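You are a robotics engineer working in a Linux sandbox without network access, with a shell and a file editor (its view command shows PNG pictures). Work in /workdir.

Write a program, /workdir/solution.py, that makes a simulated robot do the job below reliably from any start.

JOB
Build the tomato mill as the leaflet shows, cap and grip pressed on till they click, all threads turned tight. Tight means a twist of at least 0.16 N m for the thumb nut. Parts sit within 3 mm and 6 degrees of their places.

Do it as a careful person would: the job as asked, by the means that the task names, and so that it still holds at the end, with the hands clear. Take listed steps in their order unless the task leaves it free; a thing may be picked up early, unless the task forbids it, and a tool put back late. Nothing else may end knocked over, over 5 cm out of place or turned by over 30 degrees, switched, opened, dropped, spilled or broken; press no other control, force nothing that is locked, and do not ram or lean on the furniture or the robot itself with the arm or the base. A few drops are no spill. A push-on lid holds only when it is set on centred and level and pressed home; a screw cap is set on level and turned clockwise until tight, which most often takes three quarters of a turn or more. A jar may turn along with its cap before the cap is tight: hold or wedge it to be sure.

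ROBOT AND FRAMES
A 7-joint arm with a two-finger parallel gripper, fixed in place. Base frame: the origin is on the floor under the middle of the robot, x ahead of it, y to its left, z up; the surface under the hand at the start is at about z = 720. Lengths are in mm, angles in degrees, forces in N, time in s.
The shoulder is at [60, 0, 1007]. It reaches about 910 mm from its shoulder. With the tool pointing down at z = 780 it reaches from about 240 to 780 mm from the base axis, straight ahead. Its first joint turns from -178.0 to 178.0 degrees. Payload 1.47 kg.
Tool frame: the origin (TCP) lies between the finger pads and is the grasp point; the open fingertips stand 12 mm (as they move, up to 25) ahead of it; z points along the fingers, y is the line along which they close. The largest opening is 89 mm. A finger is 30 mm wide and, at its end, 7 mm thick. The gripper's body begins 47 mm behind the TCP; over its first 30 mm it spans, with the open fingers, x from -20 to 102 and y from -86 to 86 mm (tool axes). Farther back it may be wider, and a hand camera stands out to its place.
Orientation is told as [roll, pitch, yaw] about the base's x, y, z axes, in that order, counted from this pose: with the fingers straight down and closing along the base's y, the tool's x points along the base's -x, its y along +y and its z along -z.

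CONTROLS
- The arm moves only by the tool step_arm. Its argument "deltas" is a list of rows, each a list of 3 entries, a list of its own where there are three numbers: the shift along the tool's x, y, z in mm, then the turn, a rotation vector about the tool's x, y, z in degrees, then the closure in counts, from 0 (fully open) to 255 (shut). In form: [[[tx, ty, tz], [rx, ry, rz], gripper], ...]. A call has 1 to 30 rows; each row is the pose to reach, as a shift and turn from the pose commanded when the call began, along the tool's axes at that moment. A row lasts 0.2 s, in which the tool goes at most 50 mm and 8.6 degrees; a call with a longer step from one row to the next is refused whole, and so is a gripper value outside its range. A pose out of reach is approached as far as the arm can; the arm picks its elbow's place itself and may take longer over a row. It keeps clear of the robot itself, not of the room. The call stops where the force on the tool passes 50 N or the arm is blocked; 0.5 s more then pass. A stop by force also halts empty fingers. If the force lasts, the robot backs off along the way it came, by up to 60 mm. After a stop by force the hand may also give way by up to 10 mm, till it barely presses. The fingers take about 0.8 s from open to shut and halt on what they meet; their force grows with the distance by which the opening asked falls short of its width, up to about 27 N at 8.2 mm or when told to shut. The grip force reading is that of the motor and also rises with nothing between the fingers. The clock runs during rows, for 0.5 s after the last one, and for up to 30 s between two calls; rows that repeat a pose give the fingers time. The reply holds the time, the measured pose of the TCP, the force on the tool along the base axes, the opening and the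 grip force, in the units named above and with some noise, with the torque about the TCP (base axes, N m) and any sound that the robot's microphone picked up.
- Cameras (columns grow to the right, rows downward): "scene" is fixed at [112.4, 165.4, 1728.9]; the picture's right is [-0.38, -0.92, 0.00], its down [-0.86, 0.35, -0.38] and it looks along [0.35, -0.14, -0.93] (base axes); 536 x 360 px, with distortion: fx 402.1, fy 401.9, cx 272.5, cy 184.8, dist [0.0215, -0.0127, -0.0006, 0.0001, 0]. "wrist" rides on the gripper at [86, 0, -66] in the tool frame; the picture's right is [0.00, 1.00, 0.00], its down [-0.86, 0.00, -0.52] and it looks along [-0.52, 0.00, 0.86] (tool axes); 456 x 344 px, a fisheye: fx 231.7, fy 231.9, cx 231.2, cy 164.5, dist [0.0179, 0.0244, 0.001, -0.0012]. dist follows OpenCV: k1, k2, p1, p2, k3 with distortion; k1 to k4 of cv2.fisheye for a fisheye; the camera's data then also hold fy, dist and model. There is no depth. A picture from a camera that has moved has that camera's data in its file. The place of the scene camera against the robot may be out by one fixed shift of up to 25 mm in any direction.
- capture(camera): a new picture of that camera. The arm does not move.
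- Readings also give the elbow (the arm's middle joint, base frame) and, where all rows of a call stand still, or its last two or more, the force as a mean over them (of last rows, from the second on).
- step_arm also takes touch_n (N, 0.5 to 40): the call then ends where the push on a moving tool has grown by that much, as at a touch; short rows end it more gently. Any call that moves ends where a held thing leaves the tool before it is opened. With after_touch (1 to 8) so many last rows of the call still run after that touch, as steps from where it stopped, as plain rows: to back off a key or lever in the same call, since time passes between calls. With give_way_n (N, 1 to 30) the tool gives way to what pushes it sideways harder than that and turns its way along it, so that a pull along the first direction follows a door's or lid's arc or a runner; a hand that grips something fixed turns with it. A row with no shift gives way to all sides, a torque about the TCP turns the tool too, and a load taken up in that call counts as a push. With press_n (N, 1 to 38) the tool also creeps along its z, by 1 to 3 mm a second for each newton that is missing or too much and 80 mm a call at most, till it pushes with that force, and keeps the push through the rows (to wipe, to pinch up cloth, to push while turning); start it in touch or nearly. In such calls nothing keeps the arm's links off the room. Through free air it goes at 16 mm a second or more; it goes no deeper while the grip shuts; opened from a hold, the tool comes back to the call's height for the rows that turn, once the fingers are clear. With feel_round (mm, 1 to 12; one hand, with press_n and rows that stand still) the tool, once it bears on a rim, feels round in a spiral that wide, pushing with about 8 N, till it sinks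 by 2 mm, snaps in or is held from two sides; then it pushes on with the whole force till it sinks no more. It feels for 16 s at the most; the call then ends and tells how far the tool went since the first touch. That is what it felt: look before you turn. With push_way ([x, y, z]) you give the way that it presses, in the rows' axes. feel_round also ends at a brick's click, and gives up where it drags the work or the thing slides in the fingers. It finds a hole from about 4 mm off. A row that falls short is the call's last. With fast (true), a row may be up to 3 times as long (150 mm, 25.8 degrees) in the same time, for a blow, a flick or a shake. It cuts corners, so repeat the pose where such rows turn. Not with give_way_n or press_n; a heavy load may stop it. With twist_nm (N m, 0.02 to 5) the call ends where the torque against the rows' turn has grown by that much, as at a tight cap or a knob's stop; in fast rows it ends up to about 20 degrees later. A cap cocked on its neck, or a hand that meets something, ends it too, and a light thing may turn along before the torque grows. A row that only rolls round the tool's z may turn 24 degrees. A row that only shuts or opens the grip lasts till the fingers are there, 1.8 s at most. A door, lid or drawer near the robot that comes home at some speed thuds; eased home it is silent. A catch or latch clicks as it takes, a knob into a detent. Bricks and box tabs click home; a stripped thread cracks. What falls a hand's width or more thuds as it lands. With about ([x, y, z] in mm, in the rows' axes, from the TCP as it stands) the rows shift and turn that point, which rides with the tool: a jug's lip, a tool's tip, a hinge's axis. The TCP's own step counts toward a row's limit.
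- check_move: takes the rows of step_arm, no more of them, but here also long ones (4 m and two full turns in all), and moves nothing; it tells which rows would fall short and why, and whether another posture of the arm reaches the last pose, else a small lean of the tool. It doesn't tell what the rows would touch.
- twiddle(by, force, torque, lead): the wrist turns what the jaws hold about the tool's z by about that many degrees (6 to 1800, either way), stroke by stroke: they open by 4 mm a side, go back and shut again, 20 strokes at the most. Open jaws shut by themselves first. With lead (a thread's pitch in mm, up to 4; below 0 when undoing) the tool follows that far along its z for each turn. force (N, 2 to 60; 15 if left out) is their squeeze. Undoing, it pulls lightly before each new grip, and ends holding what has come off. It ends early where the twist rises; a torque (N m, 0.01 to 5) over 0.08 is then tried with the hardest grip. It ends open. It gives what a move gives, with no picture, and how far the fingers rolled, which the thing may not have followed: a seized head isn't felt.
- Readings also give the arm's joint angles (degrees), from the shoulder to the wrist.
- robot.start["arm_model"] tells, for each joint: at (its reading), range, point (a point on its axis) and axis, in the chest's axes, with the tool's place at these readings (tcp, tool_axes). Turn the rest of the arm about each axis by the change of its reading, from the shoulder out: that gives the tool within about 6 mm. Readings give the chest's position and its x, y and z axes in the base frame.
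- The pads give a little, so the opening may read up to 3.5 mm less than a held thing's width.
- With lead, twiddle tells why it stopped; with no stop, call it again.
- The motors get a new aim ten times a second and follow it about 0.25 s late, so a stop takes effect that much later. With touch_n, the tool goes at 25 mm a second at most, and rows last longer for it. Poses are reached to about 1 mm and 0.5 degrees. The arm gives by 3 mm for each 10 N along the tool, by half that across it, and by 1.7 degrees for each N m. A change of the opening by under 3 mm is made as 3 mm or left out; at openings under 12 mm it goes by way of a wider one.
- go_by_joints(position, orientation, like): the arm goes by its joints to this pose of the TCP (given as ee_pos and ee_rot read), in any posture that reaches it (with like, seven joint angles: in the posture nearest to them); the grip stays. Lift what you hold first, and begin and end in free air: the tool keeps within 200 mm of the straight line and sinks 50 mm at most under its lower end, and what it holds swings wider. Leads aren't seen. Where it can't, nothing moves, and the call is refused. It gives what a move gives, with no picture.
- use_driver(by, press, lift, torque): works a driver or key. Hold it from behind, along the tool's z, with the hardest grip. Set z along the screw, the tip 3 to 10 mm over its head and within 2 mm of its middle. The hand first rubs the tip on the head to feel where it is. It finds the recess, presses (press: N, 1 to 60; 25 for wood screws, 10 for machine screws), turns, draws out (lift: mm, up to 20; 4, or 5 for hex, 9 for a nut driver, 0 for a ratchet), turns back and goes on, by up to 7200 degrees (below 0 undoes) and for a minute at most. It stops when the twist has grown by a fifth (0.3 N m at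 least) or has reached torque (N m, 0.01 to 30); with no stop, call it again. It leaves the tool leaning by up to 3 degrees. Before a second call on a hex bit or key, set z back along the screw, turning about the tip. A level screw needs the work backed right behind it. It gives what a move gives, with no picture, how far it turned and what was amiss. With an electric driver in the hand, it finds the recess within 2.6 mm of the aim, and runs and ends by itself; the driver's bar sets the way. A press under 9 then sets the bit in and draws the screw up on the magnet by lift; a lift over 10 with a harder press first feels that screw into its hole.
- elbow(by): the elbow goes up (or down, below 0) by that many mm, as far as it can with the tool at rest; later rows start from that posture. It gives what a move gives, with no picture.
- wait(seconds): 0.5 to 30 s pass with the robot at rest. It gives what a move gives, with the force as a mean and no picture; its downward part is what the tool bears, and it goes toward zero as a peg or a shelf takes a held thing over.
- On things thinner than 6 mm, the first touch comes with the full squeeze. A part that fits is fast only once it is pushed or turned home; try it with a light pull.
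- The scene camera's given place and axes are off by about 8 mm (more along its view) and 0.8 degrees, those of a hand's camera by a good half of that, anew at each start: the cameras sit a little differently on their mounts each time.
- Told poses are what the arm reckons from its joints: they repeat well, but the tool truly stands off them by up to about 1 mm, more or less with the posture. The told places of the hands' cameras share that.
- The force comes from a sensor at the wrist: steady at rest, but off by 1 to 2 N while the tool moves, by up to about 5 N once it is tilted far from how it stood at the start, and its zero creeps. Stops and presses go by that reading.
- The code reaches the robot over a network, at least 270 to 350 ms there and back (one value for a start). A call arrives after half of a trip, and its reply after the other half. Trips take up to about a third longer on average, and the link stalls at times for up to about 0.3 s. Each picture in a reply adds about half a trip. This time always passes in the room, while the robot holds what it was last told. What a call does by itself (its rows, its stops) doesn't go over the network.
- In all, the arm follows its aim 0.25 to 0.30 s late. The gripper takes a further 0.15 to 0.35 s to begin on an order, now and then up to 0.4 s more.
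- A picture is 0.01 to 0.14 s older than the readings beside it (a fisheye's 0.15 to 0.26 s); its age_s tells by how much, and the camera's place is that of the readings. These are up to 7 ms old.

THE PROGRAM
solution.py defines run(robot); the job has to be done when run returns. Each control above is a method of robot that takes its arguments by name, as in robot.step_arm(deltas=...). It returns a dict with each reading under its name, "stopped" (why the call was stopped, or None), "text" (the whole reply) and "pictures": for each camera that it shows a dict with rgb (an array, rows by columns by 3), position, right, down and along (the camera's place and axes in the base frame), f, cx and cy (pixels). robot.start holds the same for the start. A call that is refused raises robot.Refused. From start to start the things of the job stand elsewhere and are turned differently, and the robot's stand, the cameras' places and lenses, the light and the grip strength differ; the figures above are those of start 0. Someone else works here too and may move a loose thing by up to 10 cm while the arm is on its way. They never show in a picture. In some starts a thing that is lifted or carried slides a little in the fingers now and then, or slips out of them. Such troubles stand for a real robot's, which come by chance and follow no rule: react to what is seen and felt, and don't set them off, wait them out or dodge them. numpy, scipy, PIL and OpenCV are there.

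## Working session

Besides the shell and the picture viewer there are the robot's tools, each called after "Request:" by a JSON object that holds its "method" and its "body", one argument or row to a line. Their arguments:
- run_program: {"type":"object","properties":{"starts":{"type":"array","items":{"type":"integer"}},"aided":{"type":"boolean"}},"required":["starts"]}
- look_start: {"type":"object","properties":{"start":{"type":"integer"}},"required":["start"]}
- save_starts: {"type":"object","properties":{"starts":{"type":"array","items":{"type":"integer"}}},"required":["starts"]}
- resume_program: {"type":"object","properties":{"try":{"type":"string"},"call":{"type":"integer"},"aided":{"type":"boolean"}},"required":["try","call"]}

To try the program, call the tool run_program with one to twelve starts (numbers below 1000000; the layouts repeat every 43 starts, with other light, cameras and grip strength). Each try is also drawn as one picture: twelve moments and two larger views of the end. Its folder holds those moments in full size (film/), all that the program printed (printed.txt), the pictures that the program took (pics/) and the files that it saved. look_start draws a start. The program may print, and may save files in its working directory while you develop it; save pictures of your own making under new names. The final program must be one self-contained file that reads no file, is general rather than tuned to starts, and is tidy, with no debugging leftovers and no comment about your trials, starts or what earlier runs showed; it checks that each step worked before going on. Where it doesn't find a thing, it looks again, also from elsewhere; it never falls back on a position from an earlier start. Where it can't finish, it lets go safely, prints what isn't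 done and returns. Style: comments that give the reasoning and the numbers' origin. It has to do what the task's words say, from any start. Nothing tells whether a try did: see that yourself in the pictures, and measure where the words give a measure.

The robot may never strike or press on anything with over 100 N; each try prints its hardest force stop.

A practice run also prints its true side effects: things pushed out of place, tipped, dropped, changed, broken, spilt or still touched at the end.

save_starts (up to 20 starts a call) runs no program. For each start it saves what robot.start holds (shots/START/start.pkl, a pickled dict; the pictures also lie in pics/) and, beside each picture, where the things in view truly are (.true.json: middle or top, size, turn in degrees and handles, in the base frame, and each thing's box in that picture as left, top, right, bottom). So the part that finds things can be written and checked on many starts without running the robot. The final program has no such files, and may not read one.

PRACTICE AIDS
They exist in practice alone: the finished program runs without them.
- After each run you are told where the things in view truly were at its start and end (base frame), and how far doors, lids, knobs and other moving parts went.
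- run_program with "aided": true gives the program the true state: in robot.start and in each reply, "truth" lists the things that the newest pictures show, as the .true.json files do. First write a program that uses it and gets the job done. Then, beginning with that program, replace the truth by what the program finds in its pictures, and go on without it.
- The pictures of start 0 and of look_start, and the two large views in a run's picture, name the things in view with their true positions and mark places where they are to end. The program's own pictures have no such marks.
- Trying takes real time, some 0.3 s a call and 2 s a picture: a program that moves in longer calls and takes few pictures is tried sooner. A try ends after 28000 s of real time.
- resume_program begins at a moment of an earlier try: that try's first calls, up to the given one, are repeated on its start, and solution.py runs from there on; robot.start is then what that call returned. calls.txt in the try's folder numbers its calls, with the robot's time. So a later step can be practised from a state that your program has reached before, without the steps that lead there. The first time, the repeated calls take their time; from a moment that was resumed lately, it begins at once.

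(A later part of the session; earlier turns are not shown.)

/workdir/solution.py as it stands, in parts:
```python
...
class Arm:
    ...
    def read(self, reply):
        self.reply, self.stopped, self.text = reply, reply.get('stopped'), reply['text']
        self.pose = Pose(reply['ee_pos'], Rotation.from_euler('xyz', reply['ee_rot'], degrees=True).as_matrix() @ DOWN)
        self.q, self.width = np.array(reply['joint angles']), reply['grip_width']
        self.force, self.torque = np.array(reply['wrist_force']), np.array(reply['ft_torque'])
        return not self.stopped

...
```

```bash
cd /workdir/dev/src; cat 80_build.py; cd ..; cat mk.py dbg.py hooks.py common.py p1.py
```

```text
# ---------------------------------------------------------------- the leaflet's steps

class Step(NamedTuple):
    kind: str
    on: str             # the part that guides it
    place: tuple        # its origin in that part's frame
    entry: float        # this far above its place it first meets its guide
    proud: float = 0    # and this far above it, it stays till it is turned or pressed home


STEPS = [Step('bowl', 'stand', (0, 0, 12), 5), Step('hopper', 'stand', (0, 0, 67.4), 60),
         Step('sieve', 'hopper', (0, 0, 3), 12), Step('paddle', 'sieve', (0, 0, 3), 20),
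         Step('weight', 'paddle', (0, 0, 34), 91),
         Step('sleeve', 'stand', (-POST, 0, 133), 44), Step('sleeve', 'stand', (POST, 0, 133), 44),
         Step('bar', 'stand', (0, 0, 153), 45), Step('bush', 'paddle', (0, 0, 79.6), 45),
         Step('nut', 'stand', (-POST, 0, 163), 14, 8.5), Step('nut', 'stand', (POST, 0, 163), 14, 8.5),
         Step('crank', 'paddle', (0, 0, 101), 24), Step('cap', 'paddle', (0, 0, 115), 10, 5),
         Step('grip', 'crank', (60, 0, 8.2), 25, 5)]


class Builder(Handler):
    """Puts the parts in their places."""

    def built(self, kind):
        return next(thing for thing in self.mill if thing.kind == kind)

    def goals(self, step):
        """The poses in which the part may end. The leaflet has the paddle's gap, and so the crank, under the bar."""
        guide = self.built(step.on)
        yaw = (guide if step.kind == 'crank' else self.stand).pose.yaw
        period = {'paddle': 180, 'hopper': 180, 'bar': 180, 'crank': 360}.get(step.kind, 15)
        return [upright(guide.pose(step.place), yaw + a) for a in range(0, 360, period)]

    def goal_near(self, step, pose):
        return min(self.goals(step), key=lambda goal: twist(goal, pose))

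    def fetch(self, step):
        """Get the part into the hand, held so that it can go on the mill; gives the pose that it is to have there."""
        # A nut is turned about the tool's axis. Else a leaning hand is less exact: only the weight needs it, to pass the shaft.
        lean = {'nut': 0, 'weight': 45}.get(step.kind, 30)
        choice = [h for h in holds(step.kind) if abs(h.lean) <= lean and (lean or norm(h.tool.p[:2]) < 0.1)]
        for _ in range(5):
            thing, views = self.find(step.kind)
            placed = Thing(thing.kind, self.resting(thing))
            for starts in [alike(thing.kind, placed.pose)] + [roughly(placed)] * (thing.kind not in SMALL):
                if plan := self.planner.plan(choice, thing.kind, starts, self.goals(step), step.entry + HOVER, self.but(thing)):
                    self.take(thing, views, plan)
                    return plan.goal
            if not self.rearrange(thing, views):
                near = [t for t in self.loose() if t is not thing and t.distance(thing.middle[None]) < 60]
                near.sort(key=lambda t: t.distance(thing.middle[None]))
                if not any((views := self.locate(other)) and self.rearrange(other, views) for other in near):
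                    self.planner.failed.clear()
                    break
        raise Trouble(f'no way to take the {step.kind}')

    def see_mill(self, views):
        """Bring the mill as a whole onto the pictures; if it is not there, look for it."""
        before = [thing.pose for thing in self.mill]
        fit([self.mill], views, self.things, (3, 3, 0.7, 0.01, 0.01, 2), (8, 6, 4, 3, 2, 1.5))
        if max(agreement(thing, views[-1:], self.things) for thing in self.mill) < SURE / 2:
            for thing, pose in zip(self.mill, before):
                thing.pose = pose
            raise Trouble('the mill is not where it was')

    def see_guide(self, step, views):
        """Sieve, paddle and crank have some play in the mill."""
        guide = self.built(step.on)
        if step.on in ('sieve', 'paddle', 'crank'):
            fit([[guide]], views, self.things, (0.5, 0.5, 0.05, 0.2, 0.2, 4), (5, 3, 2, 1.5), about=guide.pose.p)

    def aim(self, step, goal):
        """Look at part and mill from two sides and wait over the place; gives the part's goal as seen from there."""
        high, views = max(step.entry + HOVER, TABLE + 200 - goal.p[2]), []     # the posts end 177 mm over the table
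        aside = [(goal @ self.in_hand.inverse()).turned(turn(Z * a), goal.p).shifted(Z * high) for a in (70, -70, 45, -45, 0)]
        aside = [(ease - k // 2, tool) for k, tool in enumerate(aside) if (ease := self.planner.ease([tool])) is not None
                 and self.clear(tool, self.kinematics.inverse(tool), 7)]
        for _, tool in sorted(aside, key=lambda pair: -pair[0])[:1]:
            self.go(tool)
            views.append(self.see_in_hand())
            self.see_mill(views)
        for _ in range(3):
            goal = self.goal_near(step, goal)
            if self.planner.rate(goal @ self.in_hand.inverse(), self.span, self.span + 6, step.entry, self.things) is None:
                goal = self.planner.best(self.in_hand.inverse(), self.span, self.span + 6, self.goals(step), step.entry, self.things)
            if goal is None or step.kind == 'nut' and (self.in_hand.tilt < 177 or norm(self.in_hand.p[:2]) > 2):
                break
            tool = goal @ self.in_hand.inverse()
            self.go(tool.shifted(Z * (step.entry + HOVER)))
            views = views[:1] + [self.see_in_hand()]
            self.see_mill(views)
            self.see_guide(step, views)
            goal = self.goal_near(step, goal)
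            seen = goal @ self.in_hand.inverse()
            if norm(seen.p - tool.p) < 3 and twist(seen, tool) < 2.5:
                return goal
        raise Trouble(f'the {step.kind} sits badly in the hand')

    def lower(self, step, goal):
        """Let the part down over its guide; True if it gets as far as it can go without force."""
        arm, seat = self.arm, goal @ self.in_hand.inverse()
        self.check(arm.line(seat.shifted(Z * (step.entry + 5))))
        for again in (True, True, False):
            arm.sink(seat.p[2] - 3)
            if arm.width < max(self.span - 4.5, 1):
                raise Trouble(f'the {step.kind} has slipped out')
            if arm.pose.p[2] - seat.p[2] < step.proud + 3:
                return True
            if again:
                arm.press(8, 2, feel_round=3)
        self.check(arm.line(arm.aim.shifted(Z * (seat.p[2] + step.entry + HOVER - arm.aim.p[2])), 2.5, touch_n=12))
        return False

    def insert(self, step, goal):
        """Put the part in the hand on the mill; True if it is home, and tight or clicked where it has to be."""
        for _ in range(2):
            goal = self.aim(step, goal)
            if self.lower(step, goal):
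                home = self.screw() if step.kind == 'nut' else self.snap() if step.proud else True
                self.let_go()
                return home
        raise Trouble(f'the {step.kind} does not go on')

    def screw(self):
        for _ in range(6):
            self.arm.read(self.robot.twiddle(by=1440, force=15, torque=0.24, lead=1.25))
            if self.arm.stopped:
                break
        return 'torque asked' in str(self.arm.stopped)

    def snap(self):
        self.arm.press(32, 25)
        return 'click' in self.arm.text

    def inspect(self, step, thing, goal):
        """Is the part on its guide? If it is somewhere else nearby, it is one of the loose things again."""
        self.things = self.but(thing)
        thing.pose = self.goal_near(step, goal)
        self.arm.jaws(WIDEST)
        views = self.look_at(thing)
        self.things.append(thing)
        self.see_mill(views)
        goal, fits = self.goal_near(step, goal), []
        for height in np.arange(0, step.proud + 1, 4):
            thing.pose = goal.shifted(Z * height)
            fit([[thing]], views, self.things, (2, 2, 2, 0.02, 0.02, 0.02 if thing.kind in SMALL else 4), (6, 4, 3, 2, 1.5))
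            fits.append((agreement(thing, views, self.things), thing.pose))
        score, thing.pose = max(fits, key=lambda pair: pair[0])
        off = thing.pose.p - goal.p
        if score > SURE and norm(off[:2]) < 2.6 and -2.6 < off[2] < step.proud + 2.6:
            return True
        best, score = settle(thing, views, self.things, 3, resting=False)
        thing.pose = best.pose
        if score < SURE:
            self.things.remove(thing)
        return False

    def do(self, step):
        """One step of the leaflet, tried till the pictures show it done."""
        thing, home, trouble = None, False, None
        self.planner.failed.clear()
        for _ in range(8):
            try:
                if self.held:
                    thing = None
                    self.put_aside()
                if thing is None:
                    goal = self.fetch(step)
                    thing, home = self.held, not step.proud
                    home = self.insert(step, goal)
                if not self.inspect(step, thing, goal):
                    thing, trouble = None, f'the {step.kind} does not stay in its place'
                elif home:
                    return self.mill.append(thing)
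                else:
                    home, trouble = self.fasten(thing), f'the {step.kind} does not go home'
            except (Trouble, self.robot.Refused) as error:
                trouble = error
                self.withdraw()
        raise Trouble(trouble)


def run(robot):
    builder = Builder(robot)
    builder.survey()
    for step in STEPS:
        builder.do(step)
"""mk.py [final | RUNDIR MARK 'code']"""
import glob,sys,pickle,base64,zlib
src=''.join(open(f).read() for f in sorted(glob.glob('/workdir/dev/src/*.py')))
if sys.argv[1:]!=['final']:
    R=A=''
    if len(sys.argv)>2:
        d=pickle.load(open('/workdir/runs/%s/dump.pkl'%sys.argv[1],'rb')); m=sys.argv[2]
        s=d['shots'][int(m[1:])]['after'] if m[0]=='p' else d['marks'][int(m)]
        R=base64.b64encode(zlib.compress(pickle.dumps(dict(start=d['start'],state=s,marks=[k for k in d['marks'] or [] if k['n']<=s['n']])))).decode(); A=sys.argv[3]; print('resume at call',s['n'])
    src+='\nRESUME=%r\nAFTER=%r\nHOOKS=%r\n'%(R,A,open('/workdir/dev/hooks.py').read())+open('/workdir/dev/dbg.py').read()
open('/workdir/solution.py','w').write(src); compile(src,'s','exec')


# ======================= development harness =======================
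import pickle, time, traceback, base64, zlib
LOG=open('log.txt','w'); SHOTS=[]; ST={'n':0,'b':None,'depth':0,'t':0}
NAMES={'mill stand':'stand','catch bowl':'bowl','red hopper':'hopper','sieve disc':'sieve','mill paddle':'paddle','press weight':'weight','orange sleeve':'sleeve','bridge bar':'bar','flanged bush':'bush','mill crank':'crank','thumb nut':'nut','red cap':'cap','wooden grip':'grip'}
np.set_printoptions(suppress=True,linewidth=200)
def log(*a): print(*a,file=LOG,flush=True)
def fm(v,n=1): return '['+' '.join('%.*f'%(n,x) for x in v)+']'
def state():
    b=ST['b']; return dict(things=[(t.kind,t.pose.p.copy(),t.pose.R.copy()) for t in b.things],mill=[b.things.index(t) for t in b.mill if t in b.things],held=b.held.kind if b.held else None,span=getattr(b,'span',0),
        in_hand=(b.in_hand.p,b.in_hand.R) if b.held else None,mount=(b.camera.mount.p,b.camera.mount.R),white=b.camera.white,counts=b.arm.counts,n=ST['n'])
class Spy:
    def __init__(s,r): s.r=r; s.start=r.start; s.Refused=r.Refused
    def __getattr__(s,name):
        def call(**kw):
            if SHOTS and 'after' not in SHOTS[-1]: SHOTS[-1]['after']=state()
            try: o=getattr(s.r,name)(**kw)
            except s.r.Refused as e: log('  REFUSED',name,e); raise
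            ST['n']+=1; b=ST['b']
            if name=='capture':
                SHOTS.append(dict(rgb=o['pictures'][kw['camera']]['rgb'],p=b.arm.pose.p,R=b.arm.pose.R,w=b.arm.width,truth=o.get('truth'),before=state(),n=ST['n'])); log('  #%d picture %d'%(ST['n'],len(SHOTS)-1)); return o
            ST['t']=o['time_s']; opt={k:v for k,v in kw.items() if k not in('deltas','position','orientation','like','push_way')}
            txt=[l for l in o['text'].split('\n') if not l.startswith(('joints allow','stopped','mean force','time_s','ee_','wrist_force','ft_torque','grip_width','gripper_force','joint angles','elbow','chest','truth'))]
            log('  #%d %.0fs %s%s'%(ST['n'],o['time_s'],name[:4],len(kw['deltas']) if 'deltas' in kw else ''),opt or '','p',fm(o['ee_pos']),'F',fm(o['wrist_force']),'T',fm(o['ft_torque'],2),'w',o['grip_width'],'STOP '+str(o['stopped']).replace('the force on the tool changed by as much as was asked; the commanded pose now lies on the row\'s line, as far along as the tool got','touch') if o['stopped'] else '',' | '.join(txt)[:300])
            return o
        return call
def wrapm(cls,name,after):
    f=getattr(cls,name)
    def g(self,*a,**k):
        t0=time.process_time(); r=f(self,*a,**k); s=after(self,r,*a,**k)
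        if s: log(name,s,'(%.1fs)'%(time.process_time()-t0))
        return r
    setattr(cls,name,g)
def tr(th):
    T=[t for s in SHOTS[-2:] for t in s['truth'] or [] if NAMES.get(t['name'])==th.kind]
    if not T: return ''
    t=min(T[::-1],key=lambda t:norm(t['centre']-th.middle)); return ' err %s true tilt %d yaw %d'%(fm(th.middle-t['centre']),t['tilt'],t['yaw'])
def sh(th): return '%s %s tilt %.1f yaw %.1f'%(th.kind,fm(th.middle),th.pose.tilt,th.pose.yaw)+tr(th)
def dump():
    b=ST['b']; c=b.camera
    pickle.dump(dict(shots=SHOTS,lens=dict(f=c.focal[0],fy=c.focal[1],cx=c.centre[0],cy=c.centre[1],dist=c.dist),marks=ST.get('marks'),start={k:v for k,v in b.robot.start.items()}),open('dump.pkl','wb'))
exec(HOOKS)
_Builder=Builder
class Builder(_Builder):
    def __init__(s,robot): ST['b']=s; _Builder.__init__(s,robot)
_run=run
def run(robot):
    try:
        if RESUME:
            R=pickle.loads(zlib.decompress(base64.b64decode(RESUME))); spy=Spy(robot); now=robot.start; spy.start=R['start']; b=Builder(spy); s=R['state']; ST['n']=s['n']
            b.things=[Thing(k,Pose(p,M)) for k,p,M in s['things']]; b.mill=[b.things[i] for i in s['mill']]; b.stand=b.mill[0]; b.camera.mount=Pose(*s['mount']); b.camera.white=s['white']; b.arm.counts=s['counts']
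            if s['held'] is not None: b.in_hand=Pose(*s['in_hand']); b.held=Thing(s['held'],Pose(now['ee_pos'])); b.span=s['span']
            ST['marks']=R.get('marks',[]); b.arm.wait(0.5); exec(AFTER,dict(globals(),b=b))
        else: _run(Spy(robot))
    except Exception: log(traceback.format_exc()); print(traceback.format_exc()[-400:])
    finally: dump()
_ti=Trouble.__init__
def _tn(s,*a): _ti(s,*a); log('TROUBLE',*a)
Trouble.__init__=_tn
def _ts(s,r,*a,**k):
    return '\n'.join('   '+sh(t) for t in s.things if t not in s.mill or t.kind=='stand')
wrapm(Worker,'take_stock',_ts)
wrapm(Worker,'locate',lambda s,r,t,*a,**k:sh(t)+(' sc '+fm([agreement(t,[v],s.things) for v in r],2) if r else ' NOT THERE'))
wrapm(Planner,'plan',lambda s,r,*a,**k:'lean %d cost %.1f tool %s open %.0f goal %s tilt %.0f'%(r.hold.lean,r.hold.cost,fm(r.hold.tool.p),r.opening,fm(r.goal.p),r.goal.tilt) if r else 'NONE')
def _ih(s,r,*a,**k):
    old=Pose(*SHOTS[-1]['before']['in_hand']); h=r.load[0]; m=h.shape.middle; v=r.load; r.load=[]; e=edge_agreement(h,[r],s.things); r.load=v
    return 'd %s rot %s sc %.2f '%(fm(s.in_hand(m)-old(m),2),fm(turn_of(s.in_hand.R@old.R.T)),e)+sh(h)
wrapm(Handler,'see_in_hand',_ih)
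def _sm(s,r,v,*a,**k):
    return 'd %s sc %.2f '%(fm(s.stand.pose.p-SHOTS[-1]['before']['things'][0][1],2),max(agreement(t,v[-1:],s.things) for t in s.mill))+sh(s.stand)
wrapm(Builder,'see_mill',_sm)
wrapm(Builder,'see_guide',lambda s,r,step,v:step.on!='stand' and 'sc %.2f '%agreement(s.built(step.on),v,s.things)+sh(s.built(step.on)))
wrapm(Builder,'lower',lambda s,r,step,goal:'%s %s left %s'%(step.kind,r,fm(s.arm.pose.p-(goal@s.in_hand.inverse()).p)))
_sk=Arm.sink
def _sink(s,h): _sk(s,h); log('   sunk to %.1f'%(s.pose.p[2]-h-3))
Arm.sink=_sink
def _in(s,r,step,t,goal):
    V=[View(s.camera,c['rgb'],Pose(c['p'],c['R']),c['w']) for c in SHOTS[-2:]]
    return '%s off %s sc %.2f '%(r,fm(t.pose.p-s.goal_near(step,goal).p),agreement(t,V,s.things))+sh(t)
wrapm(Builder,'inspect',_in)
wrapm(Builder,'do',lambda s,r,step:ST.setdefault('marks',[]).append(state()) or '=== %s call %d mark %d t %.0f'%(step.kind,ST['n'],len(ST['marks'])-1,ST['t']))
wrapm(Worker,'survey',lambda s,r:ST.setdefault('marks',[]).append(state()) or '=== call %d'%ST['n'])
import glob,pickle,time,sys,os
D=os.path.dirname(os.path.abspath(__file__))
for f in sorted(glob.glob(D+'/src/*.py')): exec(compile(open(f).read(),f,'exec'))
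from viz import sheet
NAMES={'mill stand':'stand','catch bowl':'bowl','red hopper':'hopper','sieve disc':'sieve','mill paddle':'paddle','press weight':'weight','orange sleeve':'sleeve','bridge bar':'bar','flanged bush':'bush','mill crank':'crank','thumb nut':'nut','red cap':'cap','wooden grip':'grip'}
def from_truth(t):
    k=NAMES[t['name']]; P=upright(t['centre'],t['yaw']); return Thing(k,P.shifted(-P.R@SHAPES[k].middle))
SETS=sorted(glob.glob(D+'/../runs/009_*/shots.pkl')+glob.glob(D+'/../runs/010_*/shots.pkl'),key=lambda s:int(s.split('start')[1].split('/')[0]))
def num(s): return int(s.split('start')[1].split('/')[0])
def load(f):
    S=pickle.load(open(f,'rb')); c=S[0]; cam=Camera(c,Pose(c['p'],c['R']))
    V=[View(cam,c['rgb'],Pose(c['p'],c['R']),c['w']) for c in S]
    for v,c in zip(V,S): v.tag=c['tag']; v.truth=c['truth']; v.rgb=c['rgb']
    cam.balance(V[:5]); return cam,V
def overlay(v,things,P,half,n=300,gain=1.1,others=()):
    k=v.pose; P=np.asarray(P,float); al=unit(P-k.p); rt=np.cross(al,Z); rt=unit(rt) if norm(rt)>.15 else unit(np.cross(al,k.R[:,1])); dn=np.cross(al,rt)
    g=np.linspace(-half,half,n); m=v.project(P+g[None,:,None]*rt+g[:,None,None]*dn).astype(np.float32)
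    im=cv2.convertScaleAbs(cv2.remap(v.rgb[...,::-1].copy(),m[...,0],m[...,1],cv2.INTER_CUBIC),alpha=gain)
    for t in things:
        q=t.pose(v.outline(t,list(things)+list(others))[0])-k.p; q=q/(q@al)[:,None]*norm(P-k.p)
        for x,y in zip(q@rt,q@dn): cv2.circle(im,(int(((x/half+1)/2*(n-1))*16),int(((y/half+1)/2*(n-1))*16)),16,(255,0,255),-1,cv2.LINE_AA,4)
    return im
def label(im,s):
    for i,l in enumerate(s.split('\n')): cv2.putText(im,l,(3,13+14*i),0,.45,(0,255,0))
    return im
def cached(n):
    f=[s for s in SETS if num(s)==n][0]; cam,V=load(f); p,R,T=pickle.load(open(D+'/cache_%d.pkl'%n,'rb')); cam.mount=Pose(p,R)
    return cam,V,[Thing(k,Pose(p,R)) for k,p,R in T]
def whole(v,things,s=2,pad=False):
    im=cv2.resize(v.rgb[...,::-1],None,fx=s,fy=s,interpolation=cv2.INTER_CUBIC)
    for t in things:
        for x,y in v.project(t.pose(v.outline(t,things)[0])): cv2.circle(im,(int(((x+.5)*s-.5)*16),int(((y+.5)*s-.5)*16)),int(8*s**.7),(255,0,255),-1,cv2.LINE_AA,4)
    return im
def measure(items):
    """items: (thing, views, others); prints the mean size of each feature"""
    rows=[]
    for th,views,O in items:
        for v in views:
            o=v.outline(th,O)
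            if len(o[0]): W,off,w,G=v.match(th,o,3); rows.append((o[0],o[1],G@th.pose.R,off,w))
    P,T,G,off,w=[np.concatenate(a) for a in zip(*rows)]; sh=th.shape; out=[]
    for s in sh.solids+sh.holes:
        if isinstance(s,Lathe):
            q=P-s.origin; r=np.hypot(q[:,0],q[:,1]); rad=unit(q*[1,1,0]); cur=[]
            for r0,z0 in s.outline:
                if r0: cur.append((f'({r0:g},{z0:g})',(abs(r-r0)<.01)&(abs(q[:,2]-z0)<.01),[rad,Z+0*rad],(r0,z0)))
            for (r0,z0),(r1,z1) in s.sides:
                if abs(z1-z0)>2.5: cur.append((f'side{r0:g},{z0:g}-{z1:g}',(abs(T[:,2])>.1)&(abs(r-r0-(r1-r0)*(q[:,2]-z0)/(z1-z0))<.01)&((q[:,2]-z0)*(q[:,2]-z1)<0),[rad],((r0+r1)/2,)))
            for nm,m,dirs,base in cur:
                if (w[m]>.3).sum()<8: continue
                J=np.stack([(G*d).sum(1)[m] for d in dirs],1); x=np.zeros(len(dirs))
                for it in range(10): ww=w[m]/(1+((off[m]-J@x)/1.)**2)**2; x=np.linalg.solve((J.T*ww)@J+np.eye(len(x))*.1,(J.T*ww)@off[m])
                out.append(f'{nm}>{",".join(f"{a:.1f}" for a in x+base)}'+(f'@{s.origin[0]:g}' if s.origin[0] else '')+f'[{ww.sum():.0f}/{m.sum()}]')
        elif isinstance(s,Box):
            q=P-s.middle; on=abs(abs(q)-s.half)<.01; m=(on.sum(1)>=2)&(abs(q)<s.half+.01).all(1)
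            if m.sum()<8: continue
            J=np.stack([G[m,k]*(on[m,k]&(q[m,k]*sg>0)) for k in range(3) for sg in (-1,1)],1); x=np.zeros(6)
            for it in range(10): ww=w[m]/(1+((off[m]-J@x)/1.)**2)**2; x=np.linalg.solve((J.T*ww)@J+np.eye(6)*.1,(J.T*ww)@off[m])
            out.append('box'+str((np.array([s.middle[k]+sg*s.half[k] for k in range(3) for sg in (-1,1)])+x).round(1).tolist()))
    print(th.kind,' '.join(out))
def things_of(s): return [Thing(k,Pose(p,R)) for k,p,R in s['things']]
class Run:
    def __init__(r,name):
        r.d=d=pickle.load(open(D+'/../runs/%s/dump.pkl'%name,'rb')); r.S=d['shots']; r.cam=Camera(d['start']['pictures']['wrist'],Pose()); r.kin=Kinematics(d['start'])
        s=r.S[-1]['before']; r.cam.mount=Pose(*s['mount']); r.cam.white=s['white']
    def view(r,i):
        c=r.S[i]; v=View(r.cam,c['rgb'],Pose(c['p'],c['R']),c['w']); v.rgb=c['rgb']; v.truth=c['truth']; return v
    def things(r,i,when='after'): return things_of(r.S[i].get(when) or r.S[i]['before'])
    def held(r,i): return r.S[i]['before']['held']
from common import *
class Done(Exception): pass
class Fake:
    start=pickle.load(open('../shots/0/start.pkl','rb'))
class B(Builder):
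    def find(s,kind): return (s.cur if s.cur.kind==kind else s.loose(kind)[0]),[]
    def locate(s,t): return [1]
    def take(s,t,v,p): s.note.append('%s(%d) lean %d c%.1f'%(t.kind,t.pose.tilt,p.hold.lean,p.hold.cost)); s.last=t
    def set_down(s,g): s.note.append('->stage tilt %d z %.0f'%(g.tilt,g.p[2])); s.last.pose=g
for n in map(int,sys.argv[1:]):
    cam,V,T=cached(n); b=B(Fake); b.camera=cam; b.things=T; b.stand=T[0]; b.mill=[T[0]]; out=[]
    for a,c2 in zip(V[8::2],V[9::2]):
        k=NAMES[a.tag[0]]; c=np.array(a.tag[1]); cand=[t for t in T if t.kind==k and norm(t.middle-c)<20]
        if cand and k!='paddle':
            best,sc=settle(cand[0],[a,c2],[t for t in T if t is not cand[0]],2)
            if sc>.3: cand[0].pose=best.pose; tl=best.pose.tilt; b.rest(cand[0],[a,c2])
            if sc>.3 and k in('cap','grip') and abs(tl-cand[0].pose.tilt)>20 or angle_between(best.pose.axis,cand[0].pose.axis)>90 and k not in REVERSIBLE and sc>.3: out.append('FLIPPED '+k)
    for t in T[4:]:
        if t.pose.tilt<8: t.pose=t.pose.turned(swing(t.pose.axis,Z),t.middle)
        t.pose=t.pose.shifted(-Z*float_height(t,T))
    for s in STEPS:
        b.cur=th=b.loose(s.kind)[0]; b.note=[]; t0=time.time()
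        try: b.planner.viewpoints(cam,th,55+.7*th.shape.radius,b.but(th),2)
        except Trouble as e: out.append(str(e))
        t1=time.time()
        try: g=b.fetch(s)
        except Trouble as e: b.note.append('FAIL %s(%d)'%(s.kind,th.pose.tilt)); g=b.goals(s)[0]
        dt=time.time()-t1; th.pose=g; t2=time.time()
        try: b.planner.viewpoints(cam,th,55+.7*th.shape.radius,b.but(th),2)
        except Trouble as e: out.append('mill: '+str(e))
        dv=time.time()-t2+t1-t0
        if len(b.note)>1 or 'lean 0' not in b.note[0] or dt>3 or dv>3: out.append(' '.join(b.note)+' %.0f+%.0fs'%(dt,dv))
        b.mill.append(th)
    print(n,'; '.join(out),flush=True)
```

```bash
cd /workdir/dev && python - <<'E'
s=open('src/80_build.py').read()
s=s.replace('''    def inspect(self, step, thing, goal):''','''    def fasten(self, thing):
        return False

    def inspect(self, step, thing, goal):''')
open('src/80_build.py','w').write(s)
E
python mk.py; wc ../solution.py
```

```text
 1589 10301 83353 ../solution.py
```

Request:
{"method": "run_program", "body": {
  "starts": [0,2,1,3],
  "aided": true
}}

```text
start 0: the program ran to its end; ended at 745 s after 341 calls; force stops 0; side effects: tm sleeve1 is still touched; picture: runs/014_start0/film.png
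truly, at the start (base frame, mm): mill stand middle [476.0, 1.0, 808.0], turned -88.0 degrees; catch bowl middle [558.0, 201.0, 755.0], turned 176.0 degrees; red hopper middle [344.0, 305.0, 762.0], turned -165.0 degrees; sieve disc middle [539.0, 367.0, 741.0], turned -90.0 degrees; mill paddle middle [481.0, -390.0, 792.0], turned -3.0 degrees; press weight middle [501.0, -210.0, 738.0], turned 106.0 degrees; orange sleeve middle [428.0, -138.0, 729.0], turned -3.0 degrees; orange sleeve middle [445.0, -310.0, 740.0], turned 53.0 degrees; bridge bar middle [282.0, -265.0, 732.0], turned -99.0 degrees; flanged bush middle [400.0, -367.0, 740.0], turned -22.0 degrees; mill crank middle [568.0, -281.0, 747.0], turned -13.0 degrees; thumb nut middle [605.0, -171.0, 737.0], turned -168.0 degrees; thumb nut middle [494.0, -295.0, 737.0], turned -64.0 degrees; red cap middle [344.0, -346.0, 738.0], turned 161.0 degrees; wooden grip middle [382.0, -205.0, 741.0], turned 119.0 degrees; mill parts board middle [454.0, -295.0, 733.0], turned -90.0 degrees
truly, at the end (base frame, mm): mill stand middle [476.0, 1.0, 808.0], turned -88.0 degrees; catch bowl middle [475.0, 0.0, 757.0], turned -143.0 degrees; red hopper middle [476.0, 0.0, 820.0], turned -88.0 degrees; sieve disc middle [475.0, -1.0, 802.0], turned -119.0 degrees; mill paddle middle [476.0, -1.0, 856.0], turned 92.0 degrees; press weight middle [476.0, -2.0, 836.0], turned 129.0 degrees; orange sleeve middle [428.0, -138.0, 729.0], turned -3.0 degrees; orange sleeve middle [479.0, -92.0, 935.0], turned -159.0 degrees; bridge bar middle [282.0, -265.0, 732.0], turned -99.0 degrees; mill crank middle [568.0, -281.0, 747.0], turned -13.0 degrees; thumb nut middle [605.0, -171.0, 737.0], turned -168.0 degrees;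 thumb nut middle [494.0, -295.0, 737.0], turned -64.0 degrees; red cap middle [344.0, -346.0, 738.0], turned 161.0 degrees; wooden grip middle [377.0, -207.0, 741.0], turned -166.0 degrees; mill parts board middle [454.0, -295.0, 733.0], turned -90.0 degrees; mill leaflet middle [790.0, -186.0, 853.0], turned -94.0 degrees
: _run(Spy(robot))
          ~~~~^^^^^^^^^^^^
  File "solution.py", line 1528, in run
    builder.do(step)
    ~~~~~~~~~~^^^^^^
  File "solution.py", line 1563, in g
    t0=time.process_time(); r=f(self,*a,**k); s=after(self,r,*a,**k)
                              ~^^^^^^^^^^^^^
  File "solution.py", line 1521, in do
    raise Trouble(trouble)
<run_path>.Trouble: the sleeve sits badly in the hand

start 2: the program ran to its end; ended at 1346 s after 440 calls; force stops 0; side effects: none; picture: runs/014_start2/film.png
truly, at the start (base frame, mm): mill stand middle [464.0, 88.0, 808.0], turned -114.0 degrees; catch bowl middle [607.0, 320.0, 755.0], turned -135.0 degrees; red hopper middle [427.0, 388.0, 762.0], turned -90.0 degrees; sieve disc middle [602.0, 467.0, 741.0], turned -90.0 degrees; mill paddle middle [483.0, -268.0, 793.0], turned 15.0 degrees; press weight middle [439.0, -181.0, 738.0], turned 23.0 degrees; orange sleeve middle [559.0, -272.0, 740.0], turned -48.0 degrees; orange sleeve middle [408.0, -114.0, 740.0], turned -101.0 degrees; bridge bar middle [295.0, -123.0, 735.0], turned 91.0 degrees; flanged bush middle [593.0, -160.0, 740.0], turned 44.0 degrees; mill crank middle [367.0, -241.0, 747.0], turned 72.0 degrees; thumb nut middle [591.0, -87.0, 737.0], turned 150.0 degrees; thumb nut middle [518.0, -150.0, 737.0], turned 138.0 degrees; red cap middle [449.0, -100.0, 738.0], turned -115.0 degrees; wooden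 grip middle [367.0, -107.0, 741.0], turned 67.0 degrees; mill parts board middle [449.0, -197.0, 733.0], turned -88.0 degrees
truly, at the end (base frame, mm): mill stand middle [464.0, 88.0, 808.0], turned -114.0 degrees; red hopper middle [464.0, 88.0, 820.0], turned -114.0 degrees; sieve disc middle [463.0, 88.0, 802.0], turned -118.0 degrees; mill paddle middle [463.0, 88.0, 856.0], turned -115.0 degrees; press weight middle [463.0, 88.0, 836.0], turned 168.0 degrees; orange sleeve middle [426.0, 4.0, 863.0], turned -7.0 degrees; bridge bar middle [463.0, 89.0, 878.0], turned -114.0 degrees; flanged bush middle [463.0, 88.0, 884.0], turned 67.0 degrees; mill crank middle [450.0, 62.0, 911.0], turned -116.0 degrees; thumb nut middle [427.0, 4.0, 890.0], turned -11.0 degrees; thumb nut middle [501.0, 172.0, 890.0], turned 9.0 degrees; red cap middle [463.0, 88.0, 918.0], turned -89.0 degrees; wooden grip middle [367.0, -107.0, 741.0], turned 67.0 degrees; mill parts board middle [449.0, -197.0, 733.0], turned -88.0 degrees; hopper board middle [502.0, 388.0, 725.0], turned -90.0 degrees; mill leaflet middle [820.0, -53.0, 853.0], turned -92.0 degrees

    else: _run(Spy(robot))
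          ~~~~^^^^^^^^^^^^
  File "solution.py", line 1528, in run
    builder.do(step)
    ~~~~~~~~~~^^^^^^
  File "solution.py", line 1563, in g
    t0=time.process_time(); r=f(self,*a,**k); s=after(self,r,*a,**k)
                              ~^^^^^^^^^^^^^
  File "solution.py", line 1521, in do
    raise Trouble(trouble)
<run_path>.Trouble: the cap does not go home

start 1: the program ran to its end; ended at 785 s after 354 calls; force stops 0; side effects: tm sleeve1 is still touched; picture: runs/014_start1/film.png
truly, at the start (base frame, mm): mill stand middle [485.0, 123.0, 808.0], turned -159.0 degrees; catch bowl middle [593.0, 307.0, 755.0], turned -175.0 degrees; red hopper middle [348.0, 380.0, 762.0], turned -64.0 degrees; sieve disc middle [535.0, 502.0, 741.0], turned -85.0 degrees; mill paddle middle [492.0, -232.0, 792.0], turned 69.0 degrees; press weight middle [495.0, -115.0, 738.0], turned -90.0 degrees; orange sleeve middle [585.0, -22.0, 740.0], turned 76.0 degrees; orange sleeve middle [456.0, -40.0, 740.0], turned -50.0 degrees; bridge bar middle [284.0, -175.0, 731.0], turned 88.0 degrees; flanged bush middle [442.0, -96.0, 740.0], turned 64.0 degrees; mill crank middle [347.0, -79.0, 747.0], turned 73.0 degrees; thumb nut middle [392.0, -225.0, 737.0], turned -164.0 degrees; thumb nut middle [589.0, -176.0, 737.0], turned -35.0 degrees; red cap middle [542.0, -84.0, 738.0], turned 77.0 degrees; wooden grip middle [576.0, -129.0, 741.0], turned 88.0 degrees; hopper board middle [442.0, 414.0, 725.0], turned -85.0 degrees
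truly, at the end (base frame, mm): mill stand middle [485.0, 123.0, 808.0], turned -159.0 degrees; red hopper middle [485.0, 123.0, 820.0], turned 21.0 degrees; sieve disc middle [486.0, 123.0, 802.0], turned -47.0 degrees; mill paddle middle [486.0, 123.0, 856.0], turned -159.0 degrees; press weight middle [486.0, 124.0, 836.0], turned -39.0 degrees; orange sleeve middle [585.0, -22.0, 740.0], turned 76.0 degrees; orange sleeve middle [399.0, 90.0, 936.0], turned -133.0 degrees; bridge bar middle [284.0, -175.0, 731.0], turned 88.0 degrees; flanged bush middle [442.0, -96.0, 740.0], turned 64.0 degrees; mill crank middle [347.0, -79.0, 747.0], turned 73.0 degrees; thumb nut middle [392.0, -225.0, 737.0], turned -164.0 degrees; thumb nut middle [589.0, -176.0, 737.0], turned -35.0 degrees; red cap middle [542.0, -84.0, 738.0], turned 77.0 degrees; wooden grip middle [574.0, -129.0, 741.0], turned 174.0 degrees; mill parts board middle [455.0, -140.0, 733.0], turned -90.0 degrees; hopper board middle [442.0, 414.0, 725.0], turned -85.0 degrees
: _run(Spy(robot))
          ~~~~^^^^^^^^^^^^
  File "solution.py", line 1528, in run
    builder.do(step)
    ~~~~~~~~~~^^^^^^
  File "solution.py", line 1563, in g
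    t0=time.process_time(); r=f(self,*a,**k); s=after(self,r,*a,**k)
                              ~^^^^^^^^^^^^^
  File "solution.py", line 1521, in do
    raise Trouble(trouble)
<run_path>.Trouble: the sleeve sits badly in the hand

start 3: the program ran to its end; ended at 1346 s after 448 calls; force stops 0; side effects: none; picture: runs/014_start3/film.png
truly, at the start (base frame, mm): mill stand middle [545.0, 43.0, 808.0], turned 85.0 degrees; catch bowl middle [727.0, 222.0, 753.0], turned 65.0 degrees; red hopper middle [480.0, 340.0, 762.0], turned -90.0 degrees; sieve disc middle [727.0, 409.0, 739.0], turned -70.0 degrees; mill paddle middle [508.0, -327.0, 792.0], turned 91.0 degrees; press weight middle [576.0, -212.0, 738.0], turned -91.0 degrees; orange sleeve middle [682.0, -287.0, 740.0], turned -88.0 degrees; orange sleeve middle [647.0, -284.0, 740.0], turned -165.0 degrees; bridge bar middle [421.0, -244.0, 735.0], turned -88.0 degrees; flanged bush middle [665.0, -202.0, 740.0], turned 117.0 degrees; mill crank middle [477.0, -190.0, 747.0], turned -88.0 degrees; thumb nut middle [677.0, -123.0, 737.0], turned -178.0 degrees; thumb nut middle [684.0, -345.0, 737.0], turned -178.0 degrees; red cap middle [520.0, -237.0, 738.0], turned 129.0 degrees; wooden grip middle [458.0, -123.0, 741.0], turned -71.0 degrees; hopper board middle [555.0, 340.0, 725.0], turned -90.0 degrees
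truly, at the end (base frame, mm): mill stand middle [545.0, 43.0, 808.0], turned 85.0 degrees; catch bowl middle [543.0, 42.0, 757.0], turned 131.0 degrees; red hopper middle [545.0, 43.0, 820.0], turned -95.0 degrees; sieve disc middle [546.0, 43.0, 802.0], turned 94.0 degrees; mill paddle middle [546.0, 43.0, 856.0], turned -97.0 degrees; press weight middle [546.0, 42.0, 836.0], turned -87.0 degrees; orange sleeve middle [537.0, -49.0, 863.0], turned -137.0 degrees; bridge bar middle [545.0, 43.0, 878.0], turned 85.0 degrees; flanged bush middle [545.0, 43.0, 884.0], turned 157.0 degrees; mill crank middle [542.0, 13.0, 911.0], turned -98.0 degrees; thumb nut middle [554.0, 134.0, 890.0], turned 27.0 degrees; thumb nut middle [536.0, -49.0, 890.0], turned 34.0 degrees; red cap middle [546.0, 43.0, 918.0], turned 154.0 degrees; wooden grip middle [452.0, -125.0, 741.0], turned -160.0 degrees; mill parts board middle [555.0, -239.0, 733.0], turned -88.0 degrees; mill leaflet middle [846.0, -135.0, 853.0], turned -90.0 degrees

    else: _run(Spy(robot))
          ~~~~^^^^^^^^^^^^
  File "solution.py", line 1528, in run
    builder.do(step)
    ~~~~~~~~~~^^^^^^
  File "solution.py", line 1563, in g
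    t0=time.process_time(); r=f(self,*a,**k); s=after(self,r,*a,**k)
                              ~^^^^^^^^^^^^^
  File "solution.py", line 1521, in do
    raise Trouble(trouble)
<run_path>.Trouble: the cap does not go home
```

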